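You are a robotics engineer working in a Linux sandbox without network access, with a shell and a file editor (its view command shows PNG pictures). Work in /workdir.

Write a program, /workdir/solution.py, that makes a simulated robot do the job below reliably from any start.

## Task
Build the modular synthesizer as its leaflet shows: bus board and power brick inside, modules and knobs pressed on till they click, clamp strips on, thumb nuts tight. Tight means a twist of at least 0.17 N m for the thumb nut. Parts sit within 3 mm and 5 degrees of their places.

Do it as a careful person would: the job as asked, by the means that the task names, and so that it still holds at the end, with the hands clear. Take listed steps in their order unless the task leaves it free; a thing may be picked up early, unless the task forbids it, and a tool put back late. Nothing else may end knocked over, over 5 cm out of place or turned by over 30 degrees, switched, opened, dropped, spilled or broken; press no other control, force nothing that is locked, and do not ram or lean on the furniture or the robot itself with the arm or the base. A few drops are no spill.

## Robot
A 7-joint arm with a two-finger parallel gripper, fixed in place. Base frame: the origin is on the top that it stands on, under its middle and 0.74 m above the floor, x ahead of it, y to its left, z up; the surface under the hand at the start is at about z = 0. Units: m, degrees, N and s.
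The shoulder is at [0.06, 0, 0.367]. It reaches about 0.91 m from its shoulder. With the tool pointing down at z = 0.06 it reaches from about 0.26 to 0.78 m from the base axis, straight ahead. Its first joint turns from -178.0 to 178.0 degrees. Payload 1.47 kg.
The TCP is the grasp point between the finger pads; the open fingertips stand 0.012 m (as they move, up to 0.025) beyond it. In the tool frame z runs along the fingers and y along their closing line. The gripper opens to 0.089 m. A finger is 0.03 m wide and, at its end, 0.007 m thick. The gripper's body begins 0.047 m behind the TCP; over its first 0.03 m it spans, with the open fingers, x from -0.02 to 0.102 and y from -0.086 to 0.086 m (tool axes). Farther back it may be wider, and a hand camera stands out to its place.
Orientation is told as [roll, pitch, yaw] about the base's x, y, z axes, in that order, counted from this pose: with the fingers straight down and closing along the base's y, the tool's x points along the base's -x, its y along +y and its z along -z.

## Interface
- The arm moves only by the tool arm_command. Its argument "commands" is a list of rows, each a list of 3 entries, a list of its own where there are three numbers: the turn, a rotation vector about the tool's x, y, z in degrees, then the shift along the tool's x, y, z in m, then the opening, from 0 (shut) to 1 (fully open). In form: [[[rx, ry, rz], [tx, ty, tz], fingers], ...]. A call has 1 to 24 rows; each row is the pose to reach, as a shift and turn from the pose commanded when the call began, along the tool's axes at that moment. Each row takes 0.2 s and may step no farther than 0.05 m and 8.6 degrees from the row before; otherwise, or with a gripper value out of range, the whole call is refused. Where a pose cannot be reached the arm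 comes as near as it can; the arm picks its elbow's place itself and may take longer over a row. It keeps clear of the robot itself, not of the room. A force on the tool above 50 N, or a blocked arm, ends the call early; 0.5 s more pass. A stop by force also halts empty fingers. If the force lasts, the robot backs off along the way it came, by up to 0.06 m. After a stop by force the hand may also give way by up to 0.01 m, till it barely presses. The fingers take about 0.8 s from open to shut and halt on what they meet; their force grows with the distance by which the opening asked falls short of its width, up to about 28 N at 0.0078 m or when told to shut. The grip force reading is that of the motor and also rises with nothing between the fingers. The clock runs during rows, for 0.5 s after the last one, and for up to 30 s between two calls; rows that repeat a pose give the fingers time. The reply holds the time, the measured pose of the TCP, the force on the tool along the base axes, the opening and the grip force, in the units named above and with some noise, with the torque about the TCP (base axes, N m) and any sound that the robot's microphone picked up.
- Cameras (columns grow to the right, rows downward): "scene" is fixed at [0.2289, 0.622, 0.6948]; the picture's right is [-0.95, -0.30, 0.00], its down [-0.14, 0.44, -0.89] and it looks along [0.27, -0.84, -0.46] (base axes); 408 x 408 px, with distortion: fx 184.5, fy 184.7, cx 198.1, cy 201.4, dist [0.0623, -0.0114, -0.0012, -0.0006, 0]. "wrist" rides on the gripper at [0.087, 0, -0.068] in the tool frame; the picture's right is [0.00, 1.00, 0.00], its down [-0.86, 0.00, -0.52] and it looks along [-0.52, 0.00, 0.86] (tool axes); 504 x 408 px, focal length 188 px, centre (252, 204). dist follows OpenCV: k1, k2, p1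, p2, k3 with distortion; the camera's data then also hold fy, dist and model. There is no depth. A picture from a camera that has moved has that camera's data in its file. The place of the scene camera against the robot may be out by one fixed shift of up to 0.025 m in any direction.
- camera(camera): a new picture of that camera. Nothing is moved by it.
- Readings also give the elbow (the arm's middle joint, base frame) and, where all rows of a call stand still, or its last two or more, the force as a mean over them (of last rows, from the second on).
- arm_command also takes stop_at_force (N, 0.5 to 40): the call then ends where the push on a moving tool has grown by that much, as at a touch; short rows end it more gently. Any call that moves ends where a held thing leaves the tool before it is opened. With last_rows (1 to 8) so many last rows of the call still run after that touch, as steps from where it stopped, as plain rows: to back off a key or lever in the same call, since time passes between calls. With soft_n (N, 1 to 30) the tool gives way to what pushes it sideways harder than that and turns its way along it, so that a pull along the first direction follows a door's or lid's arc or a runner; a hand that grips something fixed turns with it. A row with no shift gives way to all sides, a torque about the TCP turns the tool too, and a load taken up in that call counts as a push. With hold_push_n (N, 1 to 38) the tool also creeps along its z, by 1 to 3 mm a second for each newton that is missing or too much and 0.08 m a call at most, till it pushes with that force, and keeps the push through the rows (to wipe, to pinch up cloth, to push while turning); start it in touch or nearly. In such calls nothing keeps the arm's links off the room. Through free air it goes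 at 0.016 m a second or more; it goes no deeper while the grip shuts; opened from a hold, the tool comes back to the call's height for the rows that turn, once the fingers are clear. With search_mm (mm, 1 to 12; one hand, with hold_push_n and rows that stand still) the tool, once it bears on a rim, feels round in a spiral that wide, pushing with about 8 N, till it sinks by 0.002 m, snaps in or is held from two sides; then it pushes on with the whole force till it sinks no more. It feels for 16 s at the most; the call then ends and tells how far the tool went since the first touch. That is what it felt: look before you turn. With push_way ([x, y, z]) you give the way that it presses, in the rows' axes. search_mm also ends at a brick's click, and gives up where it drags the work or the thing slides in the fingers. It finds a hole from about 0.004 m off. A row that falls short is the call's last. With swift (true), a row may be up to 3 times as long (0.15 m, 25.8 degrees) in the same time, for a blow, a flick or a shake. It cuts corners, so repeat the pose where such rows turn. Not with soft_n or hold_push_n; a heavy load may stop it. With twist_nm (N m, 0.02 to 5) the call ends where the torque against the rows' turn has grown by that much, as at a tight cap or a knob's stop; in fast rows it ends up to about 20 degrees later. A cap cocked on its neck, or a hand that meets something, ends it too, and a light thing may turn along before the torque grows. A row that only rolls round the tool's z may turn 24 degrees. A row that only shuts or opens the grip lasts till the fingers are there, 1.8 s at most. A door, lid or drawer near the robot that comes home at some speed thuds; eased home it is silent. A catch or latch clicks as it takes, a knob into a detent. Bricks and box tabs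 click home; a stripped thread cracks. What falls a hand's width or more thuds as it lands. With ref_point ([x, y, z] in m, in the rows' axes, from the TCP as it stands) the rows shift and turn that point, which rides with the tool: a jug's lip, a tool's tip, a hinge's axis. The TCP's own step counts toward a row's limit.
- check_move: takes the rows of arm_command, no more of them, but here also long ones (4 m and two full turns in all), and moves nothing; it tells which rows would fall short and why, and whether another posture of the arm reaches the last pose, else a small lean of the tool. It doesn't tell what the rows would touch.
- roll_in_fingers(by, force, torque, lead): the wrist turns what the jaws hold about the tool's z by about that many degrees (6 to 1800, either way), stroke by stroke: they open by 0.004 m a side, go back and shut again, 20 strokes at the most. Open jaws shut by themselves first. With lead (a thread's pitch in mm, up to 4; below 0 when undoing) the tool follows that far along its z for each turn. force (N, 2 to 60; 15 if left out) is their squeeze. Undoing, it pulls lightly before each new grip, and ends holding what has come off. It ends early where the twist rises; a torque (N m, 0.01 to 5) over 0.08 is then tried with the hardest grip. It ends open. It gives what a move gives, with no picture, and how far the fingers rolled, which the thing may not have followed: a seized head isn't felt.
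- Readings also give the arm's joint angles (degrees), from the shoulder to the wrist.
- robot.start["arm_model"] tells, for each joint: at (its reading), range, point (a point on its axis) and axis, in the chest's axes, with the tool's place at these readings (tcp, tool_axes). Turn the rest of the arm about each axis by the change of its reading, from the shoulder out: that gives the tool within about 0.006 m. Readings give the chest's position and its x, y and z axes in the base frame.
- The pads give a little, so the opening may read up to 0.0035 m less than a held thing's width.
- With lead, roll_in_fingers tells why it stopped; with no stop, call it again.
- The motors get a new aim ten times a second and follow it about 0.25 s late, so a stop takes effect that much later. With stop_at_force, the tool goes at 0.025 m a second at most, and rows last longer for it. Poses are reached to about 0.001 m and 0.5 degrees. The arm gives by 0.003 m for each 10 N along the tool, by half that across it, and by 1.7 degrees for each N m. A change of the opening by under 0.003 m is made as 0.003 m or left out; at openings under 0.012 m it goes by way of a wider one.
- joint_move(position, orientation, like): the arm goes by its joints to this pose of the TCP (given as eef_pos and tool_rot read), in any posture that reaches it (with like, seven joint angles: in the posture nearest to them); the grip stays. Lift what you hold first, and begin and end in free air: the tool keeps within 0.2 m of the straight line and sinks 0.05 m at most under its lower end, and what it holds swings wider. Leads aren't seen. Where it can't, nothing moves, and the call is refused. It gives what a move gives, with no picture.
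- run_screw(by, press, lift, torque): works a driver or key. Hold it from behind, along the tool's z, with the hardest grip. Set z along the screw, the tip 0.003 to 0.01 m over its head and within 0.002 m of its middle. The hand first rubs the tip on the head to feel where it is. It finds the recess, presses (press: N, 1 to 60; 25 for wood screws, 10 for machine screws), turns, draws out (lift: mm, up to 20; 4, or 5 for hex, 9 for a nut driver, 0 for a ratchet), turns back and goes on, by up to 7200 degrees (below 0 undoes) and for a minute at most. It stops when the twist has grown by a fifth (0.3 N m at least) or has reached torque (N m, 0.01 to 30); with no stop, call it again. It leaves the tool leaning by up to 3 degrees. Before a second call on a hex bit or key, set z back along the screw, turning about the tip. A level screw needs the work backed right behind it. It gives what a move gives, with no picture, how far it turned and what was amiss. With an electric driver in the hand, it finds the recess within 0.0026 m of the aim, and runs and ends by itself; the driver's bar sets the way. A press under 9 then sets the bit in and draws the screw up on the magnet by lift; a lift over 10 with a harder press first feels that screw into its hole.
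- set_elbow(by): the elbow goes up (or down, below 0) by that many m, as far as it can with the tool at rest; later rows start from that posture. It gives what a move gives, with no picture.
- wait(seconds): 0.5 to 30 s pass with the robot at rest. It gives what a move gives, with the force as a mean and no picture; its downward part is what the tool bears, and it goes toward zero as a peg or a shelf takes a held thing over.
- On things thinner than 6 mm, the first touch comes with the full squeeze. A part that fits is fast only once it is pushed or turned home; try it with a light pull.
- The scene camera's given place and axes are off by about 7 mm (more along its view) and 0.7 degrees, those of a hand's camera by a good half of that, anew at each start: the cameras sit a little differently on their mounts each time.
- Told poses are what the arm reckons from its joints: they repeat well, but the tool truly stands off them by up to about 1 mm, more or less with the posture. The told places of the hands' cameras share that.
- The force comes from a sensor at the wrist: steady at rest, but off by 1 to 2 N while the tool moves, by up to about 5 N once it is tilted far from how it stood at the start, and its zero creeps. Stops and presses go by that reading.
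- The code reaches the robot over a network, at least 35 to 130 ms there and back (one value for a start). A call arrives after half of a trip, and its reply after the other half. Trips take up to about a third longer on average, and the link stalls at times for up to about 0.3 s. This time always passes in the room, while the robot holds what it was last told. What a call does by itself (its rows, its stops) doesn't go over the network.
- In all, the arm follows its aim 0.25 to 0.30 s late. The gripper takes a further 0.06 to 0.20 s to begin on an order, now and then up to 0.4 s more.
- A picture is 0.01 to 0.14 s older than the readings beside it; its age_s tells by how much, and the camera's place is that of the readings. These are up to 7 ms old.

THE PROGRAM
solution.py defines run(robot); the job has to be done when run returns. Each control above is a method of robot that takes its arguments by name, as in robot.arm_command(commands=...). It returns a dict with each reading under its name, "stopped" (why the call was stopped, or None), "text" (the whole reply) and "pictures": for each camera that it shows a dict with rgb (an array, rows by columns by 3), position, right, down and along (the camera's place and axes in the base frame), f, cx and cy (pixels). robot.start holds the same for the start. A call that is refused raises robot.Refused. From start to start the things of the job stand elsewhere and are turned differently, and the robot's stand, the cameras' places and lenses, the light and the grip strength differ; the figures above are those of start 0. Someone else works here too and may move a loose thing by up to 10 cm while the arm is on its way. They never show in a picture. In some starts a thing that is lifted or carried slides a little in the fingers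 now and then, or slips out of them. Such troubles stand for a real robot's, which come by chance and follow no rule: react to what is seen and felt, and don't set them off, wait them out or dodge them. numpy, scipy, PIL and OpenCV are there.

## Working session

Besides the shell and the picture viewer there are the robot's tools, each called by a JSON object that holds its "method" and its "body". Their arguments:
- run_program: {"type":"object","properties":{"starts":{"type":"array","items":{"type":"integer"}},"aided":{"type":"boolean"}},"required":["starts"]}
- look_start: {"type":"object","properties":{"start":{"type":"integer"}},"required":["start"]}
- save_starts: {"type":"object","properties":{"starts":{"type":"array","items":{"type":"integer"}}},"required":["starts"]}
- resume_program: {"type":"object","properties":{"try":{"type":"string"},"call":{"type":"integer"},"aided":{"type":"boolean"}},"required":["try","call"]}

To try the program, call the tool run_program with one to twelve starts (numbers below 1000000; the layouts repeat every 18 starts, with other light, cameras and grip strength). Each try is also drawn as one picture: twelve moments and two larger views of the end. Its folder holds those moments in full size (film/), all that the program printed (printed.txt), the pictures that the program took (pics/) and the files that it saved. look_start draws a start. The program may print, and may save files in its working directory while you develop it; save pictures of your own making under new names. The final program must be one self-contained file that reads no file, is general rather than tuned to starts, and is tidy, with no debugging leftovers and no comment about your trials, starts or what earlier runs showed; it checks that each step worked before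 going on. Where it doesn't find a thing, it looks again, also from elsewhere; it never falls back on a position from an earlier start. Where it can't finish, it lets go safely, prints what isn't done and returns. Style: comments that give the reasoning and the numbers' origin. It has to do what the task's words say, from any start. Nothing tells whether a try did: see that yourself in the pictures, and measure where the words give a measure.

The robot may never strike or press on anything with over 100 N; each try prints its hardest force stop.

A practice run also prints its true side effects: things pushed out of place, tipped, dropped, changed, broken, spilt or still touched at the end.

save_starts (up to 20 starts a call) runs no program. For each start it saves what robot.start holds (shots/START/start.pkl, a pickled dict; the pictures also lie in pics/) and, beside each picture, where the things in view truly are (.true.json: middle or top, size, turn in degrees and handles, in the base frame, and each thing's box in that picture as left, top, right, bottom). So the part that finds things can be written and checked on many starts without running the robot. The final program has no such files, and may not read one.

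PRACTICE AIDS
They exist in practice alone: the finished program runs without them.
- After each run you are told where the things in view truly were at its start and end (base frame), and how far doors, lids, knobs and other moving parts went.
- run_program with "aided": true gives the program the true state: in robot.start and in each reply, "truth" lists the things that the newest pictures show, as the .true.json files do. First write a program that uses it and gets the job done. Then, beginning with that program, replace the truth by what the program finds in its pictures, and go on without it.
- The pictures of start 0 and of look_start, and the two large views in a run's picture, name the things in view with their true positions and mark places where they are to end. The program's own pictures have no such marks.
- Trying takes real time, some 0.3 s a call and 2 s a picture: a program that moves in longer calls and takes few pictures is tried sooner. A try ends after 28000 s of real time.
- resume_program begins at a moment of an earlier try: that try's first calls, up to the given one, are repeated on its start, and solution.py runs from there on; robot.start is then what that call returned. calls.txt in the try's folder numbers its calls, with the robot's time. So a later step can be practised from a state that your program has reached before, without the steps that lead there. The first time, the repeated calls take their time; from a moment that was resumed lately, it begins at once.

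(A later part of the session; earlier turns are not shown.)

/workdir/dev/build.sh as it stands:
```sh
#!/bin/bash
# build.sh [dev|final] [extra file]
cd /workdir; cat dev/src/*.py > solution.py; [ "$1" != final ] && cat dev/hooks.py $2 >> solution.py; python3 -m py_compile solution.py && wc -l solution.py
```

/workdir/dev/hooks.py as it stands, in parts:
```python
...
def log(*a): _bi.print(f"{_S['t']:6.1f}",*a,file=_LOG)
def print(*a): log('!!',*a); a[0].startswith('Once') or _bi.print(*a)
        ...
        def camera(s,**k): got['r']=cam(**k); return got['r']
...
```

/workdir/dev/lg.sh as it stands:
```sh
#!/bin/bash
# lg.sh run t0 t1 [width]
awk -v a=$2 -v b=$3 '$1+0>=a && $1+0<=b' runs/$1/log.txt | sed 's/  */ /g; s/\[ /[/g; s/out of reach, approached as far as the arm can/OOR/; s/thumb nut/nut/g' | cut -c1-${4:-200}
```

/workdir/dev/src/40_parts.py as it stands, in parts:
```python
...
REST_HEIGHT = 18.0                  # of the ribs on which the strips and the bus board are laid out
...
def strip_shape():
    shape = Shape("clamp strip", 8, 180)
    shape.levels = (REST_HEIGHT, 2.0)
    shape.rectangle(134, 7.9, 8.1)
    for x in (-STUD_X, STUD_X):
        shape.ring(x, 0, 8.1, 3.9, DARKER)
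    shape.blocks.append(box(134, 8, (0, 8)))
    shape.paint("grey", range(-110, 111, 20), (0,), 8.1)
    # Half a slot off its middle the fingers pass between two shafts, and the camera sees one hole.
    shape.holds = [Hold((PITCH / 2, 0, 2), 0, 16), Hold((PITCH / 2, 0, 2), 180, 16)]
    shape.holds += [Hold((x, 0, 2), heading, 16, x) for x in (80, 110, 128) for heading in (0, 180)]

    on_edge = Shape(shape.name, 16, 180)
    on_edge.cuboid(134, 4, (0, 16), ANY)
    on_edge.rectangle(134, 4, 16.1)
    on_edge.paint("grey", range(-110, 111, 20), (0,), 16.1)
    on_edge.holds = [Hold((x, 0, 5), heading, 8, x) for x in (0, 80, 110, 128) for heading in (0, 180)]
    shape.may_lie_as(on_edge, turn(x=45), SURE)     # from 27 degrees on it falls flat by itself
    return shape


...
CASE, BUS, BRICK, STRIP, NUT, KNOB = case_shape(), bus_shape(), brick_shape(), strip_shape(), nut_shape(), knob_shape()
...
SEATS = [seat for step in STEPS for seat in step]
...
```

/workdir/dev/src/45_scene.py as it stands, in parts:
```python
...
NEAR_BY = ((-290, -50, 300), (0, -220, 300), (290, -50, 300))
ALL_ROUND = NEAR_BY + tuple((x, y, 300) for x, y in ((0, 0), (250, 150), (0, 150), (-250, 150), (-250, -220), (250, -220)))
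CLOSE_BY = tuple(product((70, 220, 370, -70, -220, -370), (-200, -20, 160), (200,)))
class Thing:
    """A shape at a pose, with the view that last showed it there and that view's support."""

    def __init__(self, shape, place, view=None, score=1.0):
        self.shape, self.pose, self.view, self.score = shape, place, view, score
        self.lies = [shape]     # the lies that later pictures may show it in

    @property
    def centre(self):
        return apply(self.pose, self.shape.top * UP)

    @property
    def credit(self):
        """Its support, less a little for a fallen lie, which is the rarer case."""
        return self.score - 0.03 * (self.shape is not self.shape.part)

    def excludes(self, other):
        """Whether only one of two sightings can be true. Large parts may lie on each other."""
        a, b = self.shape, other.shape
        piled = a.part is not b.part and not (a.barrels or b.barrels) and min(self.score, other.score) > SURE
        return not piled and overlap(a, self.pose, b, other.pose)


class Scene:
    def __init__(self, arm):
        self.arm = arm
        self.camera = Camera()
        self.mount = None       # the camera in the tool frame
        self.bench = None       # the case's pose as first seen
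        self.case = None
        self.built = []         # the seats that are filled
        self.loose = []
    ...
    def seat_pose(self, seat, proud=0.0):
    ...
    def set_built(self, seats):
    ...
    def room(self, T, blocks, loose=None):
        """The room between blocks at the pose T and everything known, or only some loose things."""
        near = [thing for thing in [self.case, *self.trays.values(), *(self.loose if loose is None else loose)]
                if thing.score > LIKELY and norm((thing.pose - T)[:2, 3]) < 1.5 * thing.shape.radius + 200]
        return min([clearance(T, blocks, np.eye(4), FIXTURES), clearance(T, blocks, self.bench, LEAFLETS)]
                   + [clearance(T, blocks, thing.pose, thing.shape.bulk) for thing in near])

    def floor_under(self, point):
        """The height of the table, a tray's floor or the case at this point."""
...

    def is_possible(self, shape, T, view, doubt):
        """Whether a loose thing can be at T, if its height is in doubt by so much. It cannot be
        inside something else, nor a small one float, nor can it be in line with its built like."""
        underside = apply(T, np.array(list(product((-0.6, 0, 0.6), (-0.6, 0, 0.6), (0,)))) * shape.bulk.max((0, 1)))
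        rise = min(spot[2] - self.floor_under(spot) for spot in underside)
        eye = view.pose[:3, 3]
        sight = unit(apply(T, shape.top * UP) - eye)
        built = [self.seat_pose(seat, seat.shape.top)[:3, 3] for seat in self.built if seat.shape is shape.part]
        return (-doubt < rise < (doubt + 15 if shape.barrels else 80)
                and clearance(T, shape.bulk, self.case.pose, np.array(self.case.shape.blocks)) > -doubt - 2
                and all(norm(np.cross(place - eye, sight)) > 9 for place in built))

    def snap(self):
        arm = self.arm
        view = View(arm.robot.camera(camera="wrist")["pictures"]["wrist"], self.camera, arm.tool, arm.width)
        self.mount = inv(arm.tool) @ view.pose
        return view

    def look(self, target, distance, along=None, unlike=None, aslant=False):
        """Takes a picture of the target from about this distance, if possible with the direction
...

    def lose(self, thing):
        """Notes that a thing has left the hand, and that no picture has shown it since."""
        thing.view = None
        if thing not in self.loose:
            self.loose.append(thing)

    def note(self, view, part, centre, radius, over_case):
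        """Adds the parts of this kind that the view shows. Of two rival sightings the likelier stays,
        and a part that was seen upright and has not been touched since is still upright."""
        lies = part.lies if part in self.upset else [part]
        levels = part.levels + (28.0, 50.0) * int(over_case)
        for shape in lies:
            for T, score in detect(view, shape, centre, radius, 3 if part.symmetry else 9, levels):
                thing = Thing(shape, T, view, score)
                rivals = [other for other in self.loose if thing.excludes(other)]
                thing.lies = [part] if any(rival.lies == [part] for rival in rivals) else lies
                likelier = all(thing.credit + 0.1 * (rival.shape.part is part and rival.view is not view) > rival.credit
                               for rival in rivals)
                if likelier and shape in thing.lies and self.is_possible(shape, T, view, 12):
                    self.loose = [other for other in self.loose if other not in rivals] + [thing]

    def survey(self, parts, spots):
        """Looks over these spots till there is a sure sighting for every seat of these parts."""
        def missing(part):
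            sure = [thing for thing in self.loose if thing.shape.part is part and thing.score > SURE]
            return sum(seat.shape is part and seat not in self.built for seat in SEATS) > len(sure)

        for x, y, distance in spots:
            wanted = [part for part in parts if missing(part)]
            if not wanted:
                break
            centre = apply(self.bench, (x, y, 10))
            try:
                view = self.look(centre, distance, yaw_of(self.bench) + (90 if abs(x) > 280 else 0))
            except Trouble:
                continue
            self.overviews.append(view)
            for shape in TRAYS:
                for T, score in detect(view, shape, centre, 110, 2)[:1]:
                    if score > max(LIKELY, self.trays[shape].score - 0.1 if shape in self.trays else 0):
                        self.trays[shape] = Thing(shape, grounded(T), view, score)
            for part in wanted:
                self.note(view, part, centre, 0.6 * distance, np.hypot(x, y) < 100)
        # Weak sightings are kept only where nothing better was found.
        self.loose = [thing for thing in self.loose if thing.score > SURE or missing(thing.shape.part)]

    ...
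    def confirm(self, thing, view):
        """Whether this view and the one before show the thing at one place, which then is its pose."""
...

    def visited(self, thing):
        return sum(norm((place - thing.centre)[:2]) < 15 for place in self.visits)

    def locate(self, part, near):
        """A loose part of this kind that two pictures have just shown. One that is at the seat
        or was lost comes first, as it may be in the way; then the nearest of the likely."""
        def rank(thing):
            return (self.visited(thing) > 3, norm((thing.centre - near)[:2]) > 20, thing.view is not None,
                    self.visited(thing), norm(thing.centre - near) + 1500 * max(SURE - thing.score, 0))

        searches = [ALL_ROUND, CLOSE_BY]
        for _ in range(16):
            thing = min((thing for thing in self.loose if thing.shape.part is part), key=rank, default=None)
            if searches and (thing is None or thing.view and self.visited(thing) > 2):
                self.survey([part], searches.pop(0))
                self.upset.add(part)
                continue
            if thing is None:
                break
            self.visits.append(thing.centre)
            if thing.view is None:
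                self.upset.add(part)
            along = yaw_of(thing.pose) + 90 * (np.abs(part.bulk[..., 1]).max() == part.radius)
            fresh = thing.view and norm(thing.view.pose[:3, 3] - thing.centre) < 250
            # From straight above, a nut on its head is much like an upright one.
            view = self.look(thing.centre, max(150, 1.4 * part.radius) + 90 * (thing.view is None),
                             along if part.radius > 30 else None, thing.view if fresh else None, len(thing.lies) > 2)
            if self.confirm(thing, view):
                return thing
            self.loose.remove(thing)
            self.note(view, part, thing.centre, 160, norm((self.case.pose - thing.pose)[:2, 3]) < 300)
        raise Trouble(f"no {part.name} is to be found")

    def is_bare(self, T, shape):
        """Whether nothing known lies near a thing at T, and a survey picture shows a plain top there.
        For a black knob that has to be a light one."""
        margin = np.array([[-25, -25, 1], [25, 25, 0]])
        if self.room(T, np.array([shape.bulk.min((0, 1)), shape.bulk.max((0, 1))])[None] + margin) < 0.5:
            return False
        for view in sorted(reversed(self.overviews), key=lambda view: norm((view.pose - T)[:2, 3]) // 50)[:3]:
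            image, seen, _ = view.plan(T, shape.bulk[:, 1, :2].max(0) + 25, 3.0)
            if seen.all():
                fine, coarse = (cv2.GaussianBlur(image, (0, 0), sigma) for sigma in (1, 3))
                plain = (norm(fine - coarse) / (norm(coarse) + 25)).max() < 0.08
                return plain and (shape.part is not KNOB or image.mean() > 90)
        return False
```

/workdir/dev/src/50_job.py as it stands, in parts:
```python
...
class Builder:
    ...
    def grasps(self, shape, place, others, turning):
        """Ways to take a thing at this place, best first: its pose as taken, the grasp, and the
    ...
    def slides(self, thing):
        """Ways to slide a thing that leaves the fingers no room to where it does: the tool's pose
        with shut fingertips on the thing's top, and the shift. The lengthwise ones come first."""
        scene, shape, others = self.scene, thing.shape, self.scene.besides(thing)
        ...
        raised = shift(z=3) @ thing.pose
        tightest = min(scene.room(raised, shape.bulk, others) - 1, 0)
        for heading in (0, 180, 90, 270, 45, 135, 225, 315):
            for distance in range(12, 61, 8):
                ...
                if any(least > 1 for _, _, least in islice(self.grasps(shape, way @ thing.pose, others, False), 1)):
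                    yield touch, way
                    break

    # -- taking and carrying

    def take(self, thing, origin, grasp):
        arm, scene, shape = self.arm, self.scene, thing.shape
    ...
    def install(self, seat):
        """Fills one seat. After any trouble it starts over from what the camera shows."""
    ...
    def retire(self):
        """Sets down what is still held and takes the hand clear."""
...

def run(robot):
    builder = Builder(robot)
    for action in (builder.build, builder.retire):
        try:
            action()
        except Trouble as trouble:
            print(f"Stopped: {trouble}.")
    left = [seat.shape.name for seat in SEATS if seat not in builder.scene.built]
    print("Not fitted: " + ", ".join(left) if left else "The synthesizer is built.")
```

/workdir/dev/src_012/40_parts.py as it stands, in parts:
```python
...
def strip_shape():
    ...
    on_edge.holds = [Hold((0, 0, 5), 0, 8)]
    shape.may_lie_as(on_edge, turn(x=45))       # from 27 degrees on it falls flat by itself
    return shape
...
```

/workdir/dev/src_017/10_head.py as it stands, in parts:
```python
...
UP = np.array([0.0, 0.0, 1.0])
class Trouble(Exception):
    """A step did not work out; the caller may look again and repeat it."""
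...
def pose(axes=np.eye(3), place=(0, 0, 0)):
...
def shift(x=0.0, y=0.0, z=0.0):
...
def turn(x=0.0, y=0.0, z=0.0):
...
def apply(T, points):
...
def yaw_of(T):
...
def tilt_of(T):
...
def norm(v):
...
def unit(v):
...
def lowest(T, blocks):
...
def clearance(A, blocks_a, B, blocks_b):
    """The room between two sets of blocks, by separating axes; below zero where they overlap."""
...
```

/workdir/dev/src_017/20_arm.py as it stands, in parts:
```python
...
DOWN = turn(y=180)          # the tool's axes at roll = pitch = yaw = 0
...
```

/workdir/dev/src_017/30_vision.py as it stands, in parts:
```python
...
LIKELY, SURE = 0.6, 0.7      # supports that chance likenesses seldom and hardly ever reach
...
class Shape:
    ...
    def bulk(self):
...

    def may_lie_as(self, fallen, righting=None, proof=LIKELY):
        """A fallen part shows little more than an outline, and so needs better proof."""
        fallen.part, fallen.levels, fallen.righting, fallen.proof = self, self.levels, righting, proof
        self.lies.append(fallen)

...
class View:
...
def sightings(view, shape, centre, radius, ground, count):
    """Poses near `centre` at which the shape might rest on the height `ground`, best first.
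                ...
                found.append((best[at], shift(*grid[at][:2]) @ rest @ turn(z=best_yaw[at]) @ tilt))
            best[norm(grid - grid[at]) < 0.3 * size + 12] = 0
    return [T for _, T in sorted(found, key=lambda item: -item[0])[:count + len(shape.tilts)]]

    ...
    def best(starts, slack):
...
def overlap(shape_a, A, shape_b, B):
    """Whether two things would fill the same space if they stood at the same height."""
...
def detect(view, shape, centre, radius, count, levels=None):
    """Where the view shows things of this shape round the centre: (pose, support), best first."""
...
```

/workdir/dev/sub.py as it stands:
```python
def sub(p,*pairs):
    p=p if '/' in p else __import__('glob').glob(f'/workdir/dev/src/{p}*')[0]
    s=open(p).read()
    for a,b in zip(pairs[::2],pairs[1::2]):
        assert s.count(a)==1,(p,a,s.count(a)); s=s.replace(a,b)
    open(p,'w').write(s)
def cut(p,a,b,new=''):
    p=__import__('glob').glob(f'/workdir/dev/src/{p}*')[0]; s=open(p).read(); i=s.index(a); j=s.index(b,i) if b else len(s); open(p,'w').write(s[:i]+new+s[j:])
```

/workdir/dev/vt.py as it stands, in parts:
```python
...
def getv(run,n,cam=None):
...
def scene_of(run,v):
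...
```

```bash
cd /workdir; cat > /tmp/m7.py <<'E'
exec(open('/workdir/dev/vt.py').read())
v=getv('017_start62',25); B,sc=scene_of('017_start62',v); S=SEATS[2].shape.lies[1]; C=sc.case.pose
for roll in (79,100,110,124,135):
  for place in ((-240,-82),(-240,-130),(-100,-200),(0,180)):
    r=[]
    for yaw in (0,180,90,270):
        T=C@shift(*place)@turn(z=yaw)@turn(y=-roll); T=shift(z=sc.floor_under(T[:3,3])-lowest(T,S.bulk))@T
        g=list(islice(B.grasps(S,T,[],False),1)); r.append((g[0][1].tool[:3,3].round(),g[0][1].poor,round(tilt_of(T@g[0][1].tool@DOWN))) if g else None)
    print(roll,place,r)
E
python3 /tmp/m7.py
```

```text
79 (-240, -82) [(array([25., -0., 42.]), 0, 11), (array([16., -0., 55.]), 16, 33), (array([20., -0., 46.]), 0, 0), (array([ 7., -0., 56.]), 0, 40)]
79 (-240, -130) [(array([25., -0., 42.]), 0, 11), (array([ 8., -0., 55.]), 0, 33), (array([25., -0., 42.]), 0, 11), (array([ 7., -0., 56.]), 0, 40)]
79 (-100, -200) [(array([15., -0., 51.]), 0, 12), (array([ 8., -0., 55.]), 0, 33), (array([15., -0., 51.]), 0, 12), (array([ 7., -0., 56.]), 0, 40)]
79 (0, 180) [(array([ 7., -0., 56.]), 0, 40), (array([ 7., -0., 56.]), 0, 40), (array([ 8., -0., 55.]), 0, 33), (array([20., -0., 46.]), 0, 0)]
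100 (-240, -82) [None, (array([25., -0., 42.]), 0, 10), None, (array([16., -0., 55.]), 16, 54)]
100 (-240, -130) [None, (array([20., -0., 46.]), 0, 21), None, (array([16., -0., 55.]), 16, 54)]
100 (-100, -200) [(array([25., -0., 42.]), 0, 10), (array([20., -0., 46.]), 0, 21), (array([20., -0., 46.]), 0, 21), (array([25., -0., 42.]), 0, 10)]
100 (0, 180) [(array([20., -0., 46.]), 0, 21), (array([25., -0., 42.]), 0, 10), (array([20., -0., 46.]), 0, 21), None]
110 (-240, -82) [None, (array([33., -0., 42.]), 16, 20), None, (array([25., -0., 42.]), 0, 20)]
110 (-240, -130) [None, (array([25., -0., 42.]), 0, 20), None, (array([25., -0., 42.]), 0, 20)]
110 (-100, -200) [None, (array([25., -0., 42.]), 0, 20), (array([25., -0., 42.]), 0, 20), None]
110 (0, 180) [(array([25., -0., 42.]), 0, 20), None, (array([25., -0., 42.]), 0, 20), None]
124 (-240, -82) [None, None, None, (array([33., -0., 42.]), 16, 34)]
124 (-240, -130) [None, (array([33., -0., 42.]), 16, 34), None, (array([33., -0., 42.]), 16, 34)]
124 (-100, -200) [None, (array([33., -0., 42.]), 16, 34), None, None]
124 (0, 180) [(array([33., -0., 42.]), 16, 34), None, None, None]
135 (-240, -82) [None, None, None, None]
135 (-240, -130) [None, None, None, None]
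135 (-100, -200) [None, None, None, None]
135 (0, 180) [None, None, None, None]
```

```bash
cd /workdir; cat > /tmp/e3.py <<'E'
exec(open('/workdir/dev/sub.py').read())
sub('50','''        with shut fingertips on the thing's top, and the shift. The lengthwise ones come first."""''',
'''        with shut fingertips on the thing's top, and the shift. Where none is sure to help, those
        come first that tend to roll it upright."""''',
'''        tightest = min(scene.room(raised, shape.bulk, others) - 1, 0)
''','''        tightest, makeshifts = min(scene.room(raised, shape.bulk, others) - 1, 0), []
''',
'''                    yield touch, way
                    break
''','''                    yield touch, way
                    break
                makeshifts.append((way[:3, 3] @ thing.pose[:3, 2] - distance / 10, touch, way))
        for _, touch, way in sorted(makeshifts, key=lambda makeshift: makeshift[0]):
            yield touch, way
''')
sub('30','''            best[norm(grid - grid[at]) < 0.3 * size + 12] = 0
''','''            offsets = np.abs((grid - grid[at]) @ turn(z=best_yaw[at])[:3, :2])
            best[(offsets < 0.5 * shape.bulk[:, 1, :2].max(0) + 10).all(2)] = 0
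''')
sub('45','''detect(view, shape, centre, radius, 3 if part.symmetry else 9, levels)''','''detect(view, shape, centre, radius, 9 if part.barrels else 6 if part is STRIP else 3, levels)''')
E
python3 /tmp/e3.py; python3 dev/m6.py 017_62:red:25:26  017_66:strip:131:140 017_66:strip:137:140
cat > dev/mkres.py <<'E'
# mkres.py run n [count] : harness that resumes after view n of that run and installs the next seat(s)
exec(open('/workdir/dev/vt.py').read())
run,n=sys.argv[1].replace('_','_start'),int(sys.argv[2]); count=int(sys.argv[3]) if len(sys.argv)>3 else 1
v=getv(run,n); x=v.extra
import re
call=[re.search(r'#(\d+) ',l).group(1) for l in open(f'/workdir/runs/{run}/log.txt') if f' v{n} ' in l][0]; print(run,'call',call)
open('/tmp/res.py','w').write(f'''
def run(robot):
    B=Builder(robot); sc=B.scene; by={{s.shape.name:s.shape for s in SEATS}}
    sc.camera.error=np.array({x['error'].tolist()}); sc.bench=np.array({x['case'].tolist()}); sc.case=Thing(CASE,sc.bench); sc.set_built([SEATS[k] for k in {x['built']}])
    B.arm.opening=B.arm.width if B.arm.width>1 else 0; sc.snap(); todo=[s for s in SEATS if s not in sc.built]; sc.upset.add(todo[0].shape)
    try:
        sc.survey(list(dict.fromkeys(s.shape for s in todo)),NEAR_BY)
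        for n,T in {[(n,T.tolist()) for n,T in x['loose']]}:
            if by[n] is todo[0].shape and not any(t.shape.part is by[n] for t in sc.loose): sc.lose(Thing(by[n],np.array(T)))
        for seat in todo[:{count}]: B.install(seat)
    except BaseException: log(_tb.format_exc())
    B.retire()
''')
E
python3 dev/mkres.py 017_64 83; dev/build.sh dev /tmp/res.py
```

```text
017_62:red:25:26 true [-252.89  -82.06   22.  ] 124 red/side/0.85[-236.0 -81.8 29.8 y11 T114] 9s
   confirm True 0.69 [-236.9 -82.0 27.9 y-174 T110] plans [] 1s
   slides [('[-257.3 -81.9 69.2 y-174 T180]', array([ 16., -13.,  -0.])), ('[-257.3 -81.9 69.2 y-174 T180]', array([13., 16., -0.]))] 13s
017_66:strip:131:140 true [  -0.29 -101.37    3.17] 180 cla0.93[-0.8 -102.4 0.1 y2 T0] cla/side/0.73[-1.2 -77.4 51.5 y1 T0] 2s
   confirm True 0.93 [-1.3 -102.1 -0.8 y2 T0] plans [] 1s
   slides [('[-1.4 -102.2 31.4 y92 T180]', array([-20.,  -1.,  -0.])), ('[-1.4 -102.2 31.4 y92 T180]', array([  1., -36.,  -0.]))] 6s
017_66:strip:137:140 true [  -0.29 -101.37    3.17] 180 cla0.85[0.3 -102.6 0.3 y2 T0] cla0.60[14.6 -123.8 31.3 y1 T0] cla0.51[-24.8 -80.1 18.7 y-1 T0] 3s
   confirm True 0.84 [-1.3 -102.1 -0.8 y2 T0] plans [] 1s
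   slides [('[-1.6 -96.2 31.4 y92 T180]', array([-20.,  -1.,  -0.])), ('[-1.8 -90.2 31.5 y92 T180]', array([-8., -9., -0.]))] 4s
017_start64 call 264
1823 solution.py
```

{"method": "resume_program", "body": {"try": "017_start64", "call": 264, "aided": true}}

```text
start 64: the program ran to its end; ended at 1035 s after 120 calls; force stops 0; side effects: none; picture: runs/019_start64/film.png
truly, at the start (base frame, m): synthesizer case middle [0.226, -0.339, 0.034], turned 92.0 degrees; bus board middle [0.476, -0.331, 0.025], turned 85.0 degrees; power brick middle [0.356, -0.587, 0.013], turned 98.0 degrees; clamp strip middle [0.405, -0.339, 0.022], turned 90.0 degrees; clamp strip middle [0.358, -0.339, 0.022], turned 90.0 degrees; red oscillator module middle [0.351, -0.647, 0.026], turned 90.0 degrees; blue filter module middle [0.209, -0.647, 0.026], turned 90.0 degrees; yellow envelope module middle [0.209, -0.571, 0.026], turned 90.0 degrees; white mixer module middle [0.351, -0.723, 0.026], turned 90.0 degrees; green delay module middle [0.209, -0.723, 0.026], turned 90.0 degrees; thumb nut middle [0.195, -0.142, 0.011], turned 90.0 degrees; thumb nut middle [0.195, -0.092, 0.011], turned 90.0 degrees; thumb nut middle [0.195, -0.042, 0.011], turned 90.0 degrees; thumb nut middle [0.195, 0.008, 0.011], turned 90.0 degrees; encoder knob middle [0.305, -0.142, 0.013], turned 90.0 degrees; encoder knob middle [0.305, -0.092, 0.013], turned 90.0 degrees
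truly, at the end (base frame, m): synthesizer case middle [0.226, -0.339, 0.034], turned 92.0 degrees; clamp strip middle [0.168, -0.342, 0.054], turned 92.0 degrees; clamp strip middle [0.029, -0.448, 0.004], turned 92.0 degrees; red oscillator module middle [0.229, -0.421, 0.05], turned 92.0 degrees; blue filter module middle [0.228, -0.38, 0.05], turned 92.0 degrees; yellow envelope module middle [0.226, -0.339, 0.05], turned 92.0 degrees; white mixer module middle [0.223, -0.258, 0.05], turned 92.0 degrees; green delay module middle [0.225, -0.299, 0.05], turned 92.0 degrees; thumb nut middle [0.195, -0.142, 0.011], turned 90.0 degrees; thumb nut middle [0.195, -0.092, 0.011], turned 90.0 degrees; thumb nut middle [0.195, -0.042, 0.011], turned 90.0 degrees; thumb nut middle [0.195, 0.008, 0.011], turned 90.0 degrees; encoder knob middle [0.305, -0.142, 0.013], turned 90.0 degrees; encoder knob middle [0.305, -0.092, 0.013], turned 90.0 degrees; encoder knob middle [0.25, -0.092, 0.013], turned 90.0 degrees; encoder knob middle [0.305, -0.042, 0.013], turned 90.0 degrees
```

```bash
cd /workdir; r=$(ls runs | tail -1); dev/lg.sh $r 705 2000 130 | head -70
```

```text
 709.1 #6 arm_20 [270.2 -49.4 233.9 y-0.7] F [0.0, 0.3, -0.2] w 0.0 [-14 -50 -5 172 -4 58 -107] 
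 709.1 #7 v4 survey
 709.1 survey cla0.77[-4.7 -85.7 0.1 y-0.2] thu0.92[349.0 19.2 1.0 y-92.0] thu0.89[248.5 24.1 1.5 y-92.0] thu0.89[198.0 26.1 1.7 y
 709.1 === install clamp strip [0. -58. 50.] real 26 cpu 6
 714.6 #8 arm_18 [-8.4 -41.2 123.4 y-85.8] F [0.2, 0.2, -0.2] w 0.0 [-39 12 -19 143 9 26 -72] 
 714.6 #9 v5 locate
 714.6 confirm cla True 3 [0.78, 0.95] [-5.6 -86.5 -0.7 y0.1] moved [1.5 0.4]
 720.6 #10 arm_4 [-6.1 -92.9 63.3 y-89.8] F [0.3, 0.5, -0.3] w 0.0 [-38 26 -12 136 16 19 -67] 
 724.0 #11 arm_16 [-6.1 -93.2 31.9 y-89.9] F [0.2, 0.4, 0.0] w 0.0 [-41 31 -9 134 18 15 -69] stopped in row 10: TOUCH
 724.0 lowered True off [0.62 -0.38 0.34]
 725.2 #12 arm_3 hold_p=4 [-6.2 -93.2 31.8 y-89.9] F [-0.9, 1.7, 5.1] w 0.0 [-41 31 -9 134 18 15 -69] 
 727.9 #13 arm_10 hold_p=4 [-34.0 -93.5 31.6 y-89.9] F [-0.1, 2.3, 5.2] w 0.0 [-43 34 -10 130 18 18 -70] 
 728.8 #14 arm_1 [-33.1 -91.6 61.6 y-89.9] F [-0.2, -0.1, -0.6] w 0.0 [-41 28 -12 131 16 21 -68] 
 730.9 #15 arm_7 [-34.9 -63.2 210.4 y-87.6 T0.4] F [0.1, 0.2, -0.3] w 0.0 [-38 4 -20 133 2 44 -64] 
 730.9 #16 v6 locate
 730.9 confirm cla False [0.83] [-33.6 -86.6 -0.7 y0.1] moved [0. 0.]
 730.9 note cla0.94[-32.6 -87.2 -0.4 y0.1] cla0.54[-172.9 -35.7 7.6 y79.5 T6.3]
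 737.5 #17 arm_16 [-129.3 -46.6 130.4 y170.0] F [0.4, 0.2, -0.3] w 0.0 [-36 30 -30 117 24 39 16] 
 737.5 #18 v7 locate
 737.5 confirm cla False 6 [0.54, 0.26] [-172.9 -35.7 7.6 y79.5 T6.3] moved [0. 0.]
 737.5 note cla0.51[-205.9 -43.0 30.0 y-91.7 T1.9]
 742.6 #19 arm_5 [-190.3 -51.7 160.1 y-175.7 T14.8] F [0.0, 0.0, -0.3] w 0.0 [-48 46 -26 81 19 73 5] 
 742.6 #20 v8 locate
 742.6 confirm cla False 7 [0.51, 0.04] [-205.9 -43.0 30.0 y-91.7 T1.9] moved [0. 0.]
 742.6 note cla0.55[-194.7 -21.2 1.8 y-90.9]
 748.3 #21 arm_7 [-122.2 -10.9 109.5 y-177.4 T15.0] F [0.5, 0.3, -0.4] w 0.0 [-46 24 -18 134 35 10 -10] 
 748.3 #22 v9 locate
 748.3 confirm cla False 8 [0.55, 0.33] [-194.7 -21.2 1.8 y-90.9] moved [0. 0.]
 748.3 note
 755.9 #23 arm_15 [-34.6 -42.5 122.6 y-87.6] F [0.2, 0.1, -0.3] w 0.0 [-49 15 -11 137 6 28 -70] 
 755.9 #24 v10 locate
 755.9 confirm cla True 6 [0.94, 0.94] [-32.6 -87.1 -0.7 y0.2] moved [0.3 0. ]
 755.9 take cla tool on part [128.0 -0.0 27.0 y-0.0] open 26 tool [319.4 -498.2 27.0 y-87.9]
 761.4 #25 arm_17 [-161.1 -87.6 57.6 y-180.0] F [0.2, 0.0, -0.3] w 25.9 [-42 45 -22 104 27 36 8] 
 761.4 #26 v11 take
 761.4 confirm cla True 10 [0.45, 0.96] [-31.3 -87.8 -0.7 y-179.9] moved [1.5 0.1]
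 765.2 #27 arm_10 [-159.9 -87.8 26.5 y-180.0] F [0.1, 0.3, -0.2] w 25.9 [-43 49 -20 103 28 33 7] 
 766.7 #28 arm_2 [-159.9 -87.8 26.6 y-180.0] F [-0.2, 0.3, 0.1] w 16.1 [-43 49 -20 103 28 33 7] 
 770.1 #29 arm_12 [-228.3 199.9 114.9 y-180.0] F [0.2, 0.2, -1.1] w 16.1 [-68 40 -27 102 26 44 -21] 
 776.2 #30 arm_14 [-228.6 199.8 26.7 y-180.0] F [0.5, 0.6, 0.7] w 16.1 [-72 51 -22 98 30 36 -24] stopped in row 14: TOUCH
 776.2 lowered True off [0.16 -0.12 -0.4 ]
 777.5 #31 arm_2 [-228.7 199.7 26.7 y-180.0] F [0.3, 0.1, 0.0] w 20.6 [-72 51 -22 98 30 36 -24] 
 778.5 #32 arm_2 [-228.0 200.3 58.9 y-180.0] F [0.2, 0.3, -0.3] w 20.6 [-71 47 -24 100 28 39 -23] 
 782.5 #33 arm_16 [-97.7 224.7 209.4 y-95.9] F [0.3, 0.2, -0.3] w 20.6 [-75 6 -22 131 4 43 -96] 
 782.5 #34 v12 locate
 782.5 confirm cla False [0.72] [-100.1 199.9 -0.6 y-180.0] moved [0. 0.]
 782.5 note cla0.99[-101.5 200.6 -0.1 y-0.0] cla0.58[-78.0 94.6 2.5 y-5.8] cla0.54[-152.2 306.2 4.3 y-2.6] cla0.53[-101.4 274.0 51
 787.7 #35 arm_6 [-71.5 138.8 124.7 y-97.0] F [0.2, 0.1, -0.3] w 20.6 [-68 14 -17 140 9 28 -87] 
 787.7 #36 v13 locate
 787.7 confirm cla True 12 [0.56, 0.45] [-77.4 93.0 1.5 y-5.9 T10.1] moved [2. 10.1]
 787.7 take cla tool on part [80.0 -0.0 27.0 y-0.0] open 22 tool [126.0 -500.5 29.2 y-94.0 T10.1]
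 793.8 #37 arm_18 [-155.6 111.5 59.6 y174.0 T10.1] F [-0.2, 0.3, -0.3] w 20.6 [-67 36 -18 119 42 31 -24] 
 793.8 #38 v14 take
 793.8 confirm cla True 13 [0.46, 0.47] [-77.2 90.7 2.0 y173.6 T20.6] moved [2.3 10.5]
 798.2 #39 arm_11 [-155.8 109.8 28.8 y173.6 T20.3] F [-0.1, 0.5, 0.1] w 20.6 [-78 40 -9 116 55 32 -40] stopped in row 11: TOUCH
 799.1 #40 arm_1 [-155.8 110.7 30.4 y173.6 T20.3] F [-0.2, 0.3, -0.3] w 20.6 [-78 40 -9 116 55 32 -40] 
 800.6 #41 arm_2 [-155.8 110.7 30.3 y173.6 T20.3] F [0.0, 0.3, -0.4] w 0.0 [-78 40 -9 116 55 32 -40] 
 801.9 #42 arm_2 [-155.8 110.7 30.3 y173.6 T20.3] F [-0.1, 0.2, -0.3] w 22.0 [-78 40 -9 116 55 32 -40] 
 802.9 #43 arm_1 [-153.9 121.0 60.3 y173.6 T20.4] F [0.1, -0.1, -0.4] w 22.0 [-78 35 -12 118 52 35 -38] 
 802.9 !! Once more: the fingers did not get hold of the clamp strip.
 806.9 #44 arm_16 [-73.4 118.2 211.7 y-96.8] F [0.0, 0.4, -0.1] w 22.0 [-67 1 -16 137 0 43 -78] 
 806.9 #45 v15 locate
 806.9 confirm cla False [0.37] [-77.2 90.7 2.0 y173.6 T20.6] moved [0. 0.]
 806.9 note cla0.97[-101.0 200.6 -0.2 y-0.0] cla0.72[-86.1 183.5 26.8 y-0.2] cla/side/0.80[-108.2 167.1 57.9 y-1.3 T20.4]
 812.0 #46 arm_5 [-106.8 206.9 187.3 y-90.9] F [0.2, 0.2, 0.0] w 22.0 [-74 10 -21 130 6 40 -100] 
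 812.0 #47 v16 locate
 812.0 confirm cla True 15 [0.57, 0.46] [-105.4 170.3 45.9 y-0.2 T9.3] moved [12.7 29.6]
 812.0 take cla tool on part [20.3 -0.0 27.0 y-0.0] open 26 tool [56.2 -472.5 73.0 y-88.3 T9.3]
 816.6 #48 arm_14 [-125.8 179.6 103.9 y179.6 T9.0] F [-0.1, 0.3, -0.2] w 25.9 [-71 26 -22 125 33 36 -31] 
 816.6 #49 v17 take
```

```bash
cd /workdir; dev/lg.sh 019_start64 816 2000 140 | grep -v ' arm_' | grep -v '#' | head -60; cat runs/01[0-7]_*/log.txt | grep -o 'confirm [a-z/]* True [0-9]* \[[0-9., ]*\]' | python3 -c "
import sys,re,collections,numpy as np
d=collections.defaultdict(list)
for l in sys.stdin:
    a=l.split(); d[a[1]].append(np.mean(eval(l[l.index('['):])))
for k,v in d.items(): print(k,len(v),np.round(np.sort(v)[:12],2),np.round(np.percentile(v,[10,50]),2))"
```

```text
 816.6 confirm cla False 16 [0.46, 0.06] [-105.4 170.3 45.9 y179.8 T9.3] moved [0. 0.]
 816.6 !! Once more: the clamp strip is not where it was.
 821.4 confirm cla True 15 [0.58, 0.59] [-91.5 201.5 0.2 y-0.0 T7.2] moved [32.6 7.2]
 821.4 take cla tool on part [20.3 0.0 27.0 y180.0] open 22 tool [30.9 -418.6 27.6 y-88.0 T7.2]
 827.3 confirm cla True 18 [0.76, 0.97] [-100.6 200.8 -0.7 y-0.1] moved [9.2 7.2]
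 827.3 !! Once more: the clamp strip is not where it was.
 831.7 confirm cla True 12 [0.53, 0.7] [-106.4 267.5 60.3 y-1.9 T9.2] moved [12.3 9.3]
 859.8 lowered False off [0.31 -0.24 -15.14]
 862.9 confirm cla False [0.26] [-106.4 267.5 60.3 y-1.9 T9.2] moved [0. 0.]
 862.9 note cla0.99[-101.3 200.3 0.2 y0.0] cla0.60[-98.0 117.2 49.5 y-5.0] cla0.57[-102.8 422.1 5.3 y-8.4] cla0.55[-128.7 304.7 47.7 y-2.3] 
 869.1 confirm cla False 21 [0.6, 0.2] [-98.0 117.2 49.5 y-5.0] moved [0. 0.]
 869.1 note cla0.98[-101.2 200.4 -0.3 y0.0] cla/side/0.78[-126.5 184.8 30.8 y-1.2 T10.7]
 874.7 confirm cla/side/ False 22 [0.78, 0.22] [-126.5 184.8 30.8 y-1.2 T10.7] moved [0. 0.]
 874.7 note cla0.98[-101.4 200.6 -0.3 y-0.0]
 874.7 !! Once more: there is no place to look from.
 880.9 confirm cla False 21 [0.5, 0.32] [-132.7 221.0 23.0 y-1.6 T11.8] moved [0. 0.]
 880.9 note cla0.99[-101.4 200.4 -0.1 y-0.0] cla0.59[-150.4 308.4 2.8 y-1.2 T16.4] cla0.56[-121.0 273.4 51.0 y-2.4] cla0.52[-135.1 182.5 26.
 880.9 !! Once more: there is no place to look from.
 888.7 confirm cla False 24 [0.56, 0.34] [-121.0 273.4 51.0 y-2.4] moved [0. 0.]
 888.7 note cla0.50[-147.7 130.3 48.1 y-6.2] cla/side/0.71[-100.2 296.4 48.2 y-2.3 T14.4]
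 888.7 !! Once more: there is no place to look from.
 898.2 confirm cla False 25 [0.5, 0.19] [-147.7 130.3 48.1 y-6.2] moved [0. 0.]
 898.2 note cla0.98[-100.8 200.4 -0.6 y-0.0] cla/side/0.75[-133.1 186.1 30.5 y0.1 T6.5] cla/side/0.74[-46.9 80.3 48.3 y0.2]
 903.3 confirm cla/side/ False 26 [0.74, 0.21] [-46.9 80.3 48.3 y0.2] moved [0. 0.]
 903.3 note cla0.97[-100.8 200.6 0.1 y-0.1] cla/side/0.79[-90.7 171.9 24.4 y-7.1 T20.6] cla/side/0.73[5.0 67.7 70.4 y2.3 T17.4] cla/side/0.7
 908.1 confirm cla/side/ False 27 [0.73, 0.44] [5.0 67.7 70.4 y2.3 T17.4] moved [0. 0.]
 908.1 note cla/side/0.78[9.7 81.7 -10.7 y0.2 T8.4] cla/side/0.75[-83.5 160.2 65.1 y-4.0 T26.4]
 913.3 confirm cla/side/ False 28 [0.75, 0.19] [-83.5 160.2 65.1 y-4.0 T26.4] moved [0. 0.]
 913.3 note cla0.98[-101.4 200.5 -0.2 y-0.0] cla/side/0.75[-107.8 182.4 51.6 y-0.4 T3.6]
 923.4 confirm cla True 29 [0.51, 0.47] [-112.9 188.9 31.3 y0.1] moved [21.9 3.6]
 923.4 take cla tool on part [18.9 0.0 29.2 y180.0 T10.0] open 26 tool [40.9 -441.1 61.2 y-88.0 T10.0]
 928.2 confirm cla False 30 [0.47, 0.06] [-112.9 188.9 31.3 y0.1] moved [0. 0.]
 928.2 !! Once more: the clamp strip is not where it was.
 932.9 confirm cla False 24 [0.46, 0.41] [-92.6 216.3 0.1 y0.1] moved [0. 0.]
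 932.9 note cla0.99[-101.1 200.8 0.2 y0.0] cla0.64[-82.5 111.1 19.4 y-7.2 T4.7] cla0.49[-90.8 221.7 17.5 y0.2 T4.3] cla/side/0.71[-199.6 145
 938.1 confirm cla False 32 [0.64, 0.25] [-82.5 111.1 19.4 y-7.2 T4.7] moved [0. 0.]
 938.1 note cla/side/0.80[-117.7 181.3 35.5 y-4.3 T20.9] cla/side/0.72[-22.3 77.6 50.0 y0.2]
 943.3 confirm cla/side/ False 33 [0.72, 0.31] [-22.3 77.6 50.0 y0.2] moved [0. 0.]
 943.3 note cla0.53[3.1 84.4 16.0 y0.2] cla/side/0.76[-175.5 8.5 8.8 y88.2]
 950.9 confirm cla/side/ False 34 [0.76, 0.19] [-175.5 8.5 8.8 y88.2] moved [0. 0.]
 950.9 note cla/side/0.75[-95.3 134.8 66.6 y2.7 T18.5]
 957.3 confirm cla/side/ False 32 [0.71, 0.16] [-199.6 145.1 39.3 y5.6 T9.0] moved [0. 0.]
 957.3 note cla0.98[-100.9 200.1 -0.3 y-0.0] cla/side/0.78[-279.9 109.3 8.4 y-1.1 T16.5] cla/side/0.73[-61.2 77.5 54.0 y-0.1]
 962.4 confirm cla/side/ False 36 [0.78, 0.24] [-279.9 109.3 8.4 y-1.1 T16.5] moved [0. 0.]
 962.4 note cla/side/0.75[-159.2 186.1 0.6 y-0.1]
 966.5 confirm cla/side/ False 37 [0.75, 0.25] [-159.2 186.1 0.6 y-0.1] moved [0. 0.]
 966.5 note cla0.99[-101.0 200.8 -0.4 y-0.0] cla0.61[-93.5 104.5 16.7 y-4.9] cla0.48[-78.3 185.0 0.2 y-0.1] cla/side/0.74[-91.1 213.7 8.5 y-
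 966.5 !! Once more: there is no place to look from.
 972.3 confirm cla/side/ False 36 [0.73, 0.32] [-61.2 77.5 54.0 y-0.1] moved [0. 0.]
 972.3 note cla0.57[-8.6 81.7 -4.0 y0.8 T18.6] cla/side/0.71[-185.4 -11.2 -4.1 y-91.1]
 979.9 confirm cla/side/ False 39 [0.71, 0.33] [-185.4 -11.2 -4.1 y-91.1] moved [0. 0.]
 979.9 note cla0.48[-208.7 -12.4 51.3 y-90.6 T6.2] cla0.45[-153.6 -116.0 13.2 y-85.5 T24.9]
 985.1 confirm cla False 40 [0.45, 0.26] [-153.6 -116.0 13.2 y-85.5 T24.9] moved [0. 0.]
 985.1 note
 991.3 confirm cla False 40 [0.48, 0.16] [-208.7 -12.4 51.3 y-90.6 T6.2] moved [0. 0.]
 991.3 note cla0.55[-193.3 -146.4 48.5 y-2.8 T4.5]
 998.5 confirm cla False 42 [0.55, 0.12] [-193.3 -146.4 48.5 y-2.8 T4.5] moved [0. 0.]
 998.5 note cla/side/0.79[-55.1 -80.2 26.4 y0.2 T23.4]
1004.2 confirm cla/side/ False 43 [0.79, 0.22] [-55.1 -80.2 26.4 y0.2 T23.4] moved [0. 0.]
1004.2 note
bus 51 [0.49 0.55 0.6  0.68 0.73 0.74 0.76 0.76 0.76 0.77 0.78 0.78] [0.74 0.82]
pow 92 [0.61 0.68 0.72 0.75 0.76 0.76 0.76 0.77 0.77 0.79 0.8  0.8 ] [0.79 0.93]
red 47 [0.69 0.7  0.74 0.76 0.77 0.78 0.78 0.8  0.8  0.8  0.82 0.82] [0.78 0.88]
blu 49 [0.57 0.66 0.73 0.76 0.78 0.78 0.8  0.81 0.82 0.82 0.84 0.84] [0.78 0.88]
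yel 63 [0.48 0.56 0.59 0.62 0.62 0.62 0.62 0.62 0.62 0.66 0.7  0.72] [0.62 0.86]
gre 44 [0.67 0.72 0.72 0.74 0.74 0.76 0.76 0.79 0.79 0.8  0.82 0.82] [0.75 0.86]
whi 57 [0.5  0.51 0.55 0.55 0.55 0.55 0.56 0.56 0.58 0.58 0.68 0.68] [0.56 0.79]
cla 117 [0.39 0.39 0.43 0.46 0.46 0.46 0.48 0.5  0.55 0.62 0.73 0.78] [0.78 0.9 ]
thu 85 [0.46 0.49 0.5  0.52 0.53 0.53 0.54 0.56 0.56 0.56 0.57 0.58] [0.56 0.74]
kno 115 [0.56 0.62 0.63 0.64 0.66 0.66 0.67 0.67 0.68 0.71 0.71 0.72] [0.72 0.9 ]
red/side/ 15 [0.64 0.66 0.66 0.66 0.66 0.66 0.66 0.67 0.68 0.68 0.68 0.7 ] [0.66 0.67]
gre/side/ 2 [0.64 0.76] [0.65 0.7 ]
whi/side/ 1 [0.8] [0.8 0.8]
blu/side/ 4 [0.78 0.79 0.8  0.85] [0.79 0.8 ]
cla/side/ 2 [0.72 0.78] [0.72 0.75]
yel/side/ 4 [0.6  0.65 0.74 0.8 ] [0.61 0.69]
```

```bash
cd /workdir; cat > /tmp/e4.py <<'E'
exec(open('/workdir/dev/sub.py').read())
cut('45','    def excludes(self, other):','class Scene:','''    @property
    def trust(self):
        """Its support, less what its lie draws more easily from chance likenesses."""
        return self.score - (self.shape.proof - self.shape.part.proof)

    def excludes(self, other):
        """Whether this sighting and another cannot both be true: they are at one place, or would be
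        if this one's distance is misjudged. Large parts may lie on each other, though."""
        a, b = self.shape, other.shape
        if a.part is not b.part and not (a.barrels or b.barrels) and min(self.trust, other.trust) > SURE:
            return False
        ray = self.view.pose[:3, 3] - self.centre
        level = shift(*(other.centre - self.centre)[2] * ray / ray[2]) @ self.pose
        return overlap(a, self.pose, b, other.pose) or a.part is b.part and overlap(a, level, b, other.pose)


''')
cut('45','    def is_possible(self','    def snap(self)','''    def is_possible(self, shape, T, view, doubt):
        """Whether a loose thing can be at T, if its height is in doubt by so much. It cannot be in
        the table or the case, nor in line with its built like, nor float higher than on the rest."""
        eye = view.pose[:3, 3]
        sight = unit(apply(T, shape.top * UP) - eye)
        built = [self.seat_pose(seat, seat.shape.top)[:3, 3] for seat in self.built if seat.shape is shape.part]
        others = [thing for thing in self.loose if thing.shape.part is not shape.part]
        return (T[2, 3] > -doubt and clearance(T, shape.bulk, self.case.pose, np.array(self.case.shape.blocks)) > -doubt - 2
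                and all(norm(np.cross(place - eye, sight)) > 9 for place in built)
                and self.room(shift(z=-doubt - (15 if shape.barrels else 25)) @ T, shape.bulk, others) < 0)

''')
sub('45','''if thing.score > LIKELY and norm(''','''if thing.trust > LIKELY - 0.05 and norm(''',
'''thing.shape.part is part and thing.score > SURE]''','''thing.shape.part is part and thing.trust > SURE]''',
'''if thing.score > SURE or missing(''','''if thing.trust > SURE or missing(''')
cut('45','    def locate(self','    def is_bare(','''    def locate(self, part, near):
        """A loose part of this kind that two pictures have just shown. One that is at the seat or was
        lost comes first, as it may be in the way. Among the others a tenth less support or one more
        visit in vain weighs as much as a way longer by 300 or 200 mm."""
        def rank(thing):
            distance = norm((thing.centre - near)[:2])
            return (distance > 20 or self.visited(thing) > 3, thing.view is not None,
                    distance + 3000 * max(0.85 - thing.trust, 0) + 200 * self.visited(thing))

        searches = [ALL_ROUND, CLOSE_BY]
        for attempt in range(16):
            thing = min((thing for thing in self.loose if thing.shape.part is part), key=rank, default=None)
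            # A fresh search does more good than a long chase after weak sightings.
            if searches and (thing is None or attempt % 4 == 3 and thing.trust < SURE):
                self.survey([part], searches.pop(0))
                self.upset.add(part)
                continue
            if thing is None:
                break
            if thing.view:
                self.visits.append(thing.centre)
            else:
                self.upset.add(part)
            along = yaw_of(thing.pose) + 90 * (np.abs(part.bulk[..., 1]).max() == part.radius)
            fresh = thing.view and norm(thing.view.pose[:3, 3] - thing.centre) < 250
            self.loose.remove(thing)
            with suppress(Trouble):
                # From straight above, a nut on its head is much like an upright one.
                view = self.look(thing.centre, max(150, 1.4 * part.radius) + 90 * (thing.view is None),
                                 along if part.radius > 30 else None, thing.view if fresh else None, len(thing.lies) > 2)
                if self.confirm(thing, view):
                    self.loose.append(thing)
                    return thing
                self.note(view, part, thing.centre, 160, norm((self.case.pose - thing.pose)[:2, 3]) < 300)
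        raise Trouble(f"no {part.name} is to be found")

''')
sub('40','''    shape.levels = (REST_HEIGHT, 2.0)
''','''    shape.levels = (REST_HEIGHT, 2.0)
    shape.proof = LIKELY        # rails, rims and the mat's lines all look somewhat like it
''',
'''    shape.may_lie_as(on_edge, turn(x=45), SURE)     #''','''    shape.may_lie_as(on_edge, turn(x=45))       #''',
)
sub('30','''    def may_lie_as(self, fallen, righting=None, proof=LIKELY):
        """A fallen part shows little more than an outline, and so needs better proof."""
        fallen.part, fallen.levels, fallen.righting, fallen.proof = self, self.levels, righting, proof
''','''    def may_lie_as(self, fallen, righting=None):
        """A fallen part shows little more than an outline, and so needs better proof."""
        fallen.part, fallen.levels, fallen.righting, fallen.proof = self, self.levels, righting, self.proof + 0.15
''')
E
python3 /tmp/e4.py; grep -n "floor_under" dev/src/*.py | cut -c1-150; grep -h "^ *[0-9.]* survey" runs/01[0-7]_*/log.txt | grep -o 'cla0\.[0-9]*' | sort | uniq -c | awk '{printf "%s:%s ",$2,$1}'
```

```text
dev/src/45_scene.py:77:    def floor_under(self, point):
dev/src/45_scene.py:258:        floor = self.floor_under(T[:3, 3])
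dev/src/50_job.py:180:            self.scene.lose(Thing(load.shape.part, at_height(below, self.scene.floor_under(below[:3, 3]))))
cla0.45:1 cla0.46:3 cla0.47:7 cla0.48:9 cla0.49:3 cla0.50:49 cla0.51:2 cla0.52:29 cla0.53:4 cla0.54:14 cla0.55:29 cla0.56:1 cla0.57:1 cla0.58:7 cla0.59:29 cla0.60:3 cla0.63:3 cla0.64:23 cla0.66:2 cla0.68:2 cla0.69:13 cla0.71:1 cla0.72:2 cla0.74:11 cla0.75:22 cla0.77:5 cla0.81:3 cla0.82:13 cla0.83:1 cla0.84:31 cla0.85:31 cla0.86:10 cla0.87:6 cla0.88:18 cla0.89:28 cla0.90:38 cla0.91:32 cla0.92:11 cla0.93:56 cla0.94:7 cla0.95:26 cla0.96:5 cla0.97:1 
```

```bash
cd /workdir; cat > /tmp/e5.py <<'E'
exec(open('/workdir/dev/sub.py').read())
sub('45','''thing.shape.part is part and thing.trust > SURE]''','''thing.shape.part is part and self.is_sure(thing)]''',
'''attempt % 4 == 3 and thing.trust < SURE):''','''attempt % 4 == 0 < attempt + self.visited(thing) and not self.is_sure(thing)):''',
'''            self.loose.remove(thing)
            with suppress(Trouble):
''','''            view = None
            with suppress(Trouble):
''','''                if self.confirm(thing, view):
                    self.loose.append(thing)
                    return thing
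                self.note(''','''            if view and self.confirm(thing, view):
                return thing
            self.loose.remove(thing)
            if view:
                self.note(''',
'''    def visited(self, thing):
        return sum(norm((place - thing.centre)[:2]) < 15 for place in self.visits)

''','',
'''    def lose(self, thing):''','''    def visited(self, thing):
        return sum(norm((place - thing.centre)[:2]) < 15 for place in self.visits)

    def is_sure(self, thing):
        return thing.trust > SURE and self.visited(thing) < 8

    def lose(self, thing):''')
sub('45','''attempt % 4 == 0 < attempt + self.visited(thing) and not self.is_sure(thing)):''','''not self.is_sure(thing) and attempt + self.visited(thing) > 3):''')
E
python3 /tmp/e5.py; for d in runs/01[0-7]_*; do grep -m1 "^ *[0-9.]* survey" $d/log.txt | grep -o 'cla0\.[0-9]*' | cut -c5- | tr '\n' ' '; echo -n "| "; done; echo; sed -n '/def locate/,/def is_bare/p' dev/src/45_scene.py
```

```text
.77 .68 | .50 .88 | .63 .93 | .84 .66 | .81 | .90 | .87 | .90 .54 | .95 | .47 .96 .69 | .47 .82 | .84 .50 .47 | .66 .50 .95 | .55 .93 | .89 | .95 .75 | .91 .72 | .52 .77 .63 | .95 | .95 .75 | .86 .53 | .45 .95 .48 | .48 .96 | .57 .88 .68 | .84 .59 | .87 | .50 .94 .53 | .51 .82 .69 .50 | .58 .88 .54 | .91 .52 | .93 .74 | .96 .56 .51 | .92 .74 | .93 | .90 .64 .50 | .85 .59 | 
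    def locate(self, part, near):
        """A loose part of this kind that two pictures have just shown. One that is at the seat or was
        lost comes first, as it may be in the way. Among the others a tenth less support or one more
        visit in vain weighs as much as a way longer by 300 or 200 mm."""
        def rank(thing):
            distance = norm((thing.centre - near)[:2])
            return (distance > 20 or self.visited(thing) > 3, thing.view is not None,
                    distance + 3000 * max(0.85 - thing.trust, 0) + 200 * self.visited(thing))

        searches = [ALL_ROUND, CLOSE_BY]
        for attempt in range(16):
            thing = min((thing for thing in self.loose if thing.shape.part is part), key=rank, default=None)
            # A fresh search does more good than a long chase after weak sightings.
            if searches and (thing is None or not self.is_sure(thing) and attempt + self.visited(thing) > 3):
                self.survey([part], searches.pop(0))
                self.upset.add(part)
                continue
            if thing is None:
                break
            if thing.view:
                self.visits.append(thing.centre)
            else:
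                self.upset.add(part)
            along = yaw_of(thing.pose) + 90 * (np.abs(part.bulk[..., 1]).max() == part.radius)
            fresh = thing.view and norm(thing.view.pose[:3, 3] - thing.centre) < 250
            view = None
            with suppress(Trouble):
                # From straight above, a nut on its head is much like an upright one.
                view = self.look(thing.centre, max(150, 1.4 * part.radius) + 90 * (thing.view is None),
                                 along if part.radius > 30 else None, thing.view if fresh else None, len(thing.lies) > 2)
            if view and self.confirm(thing, view):
                return thing
            self.loose.remove(thing)
            if view:
                self.note(view, part, thing.centre, 160, norm((self.case.pose - thing.pose)[:2, 3]) < 300)
        raise Trouble(f"no {part.name} is to be found")

    def is_bare(self, T, shape):
```

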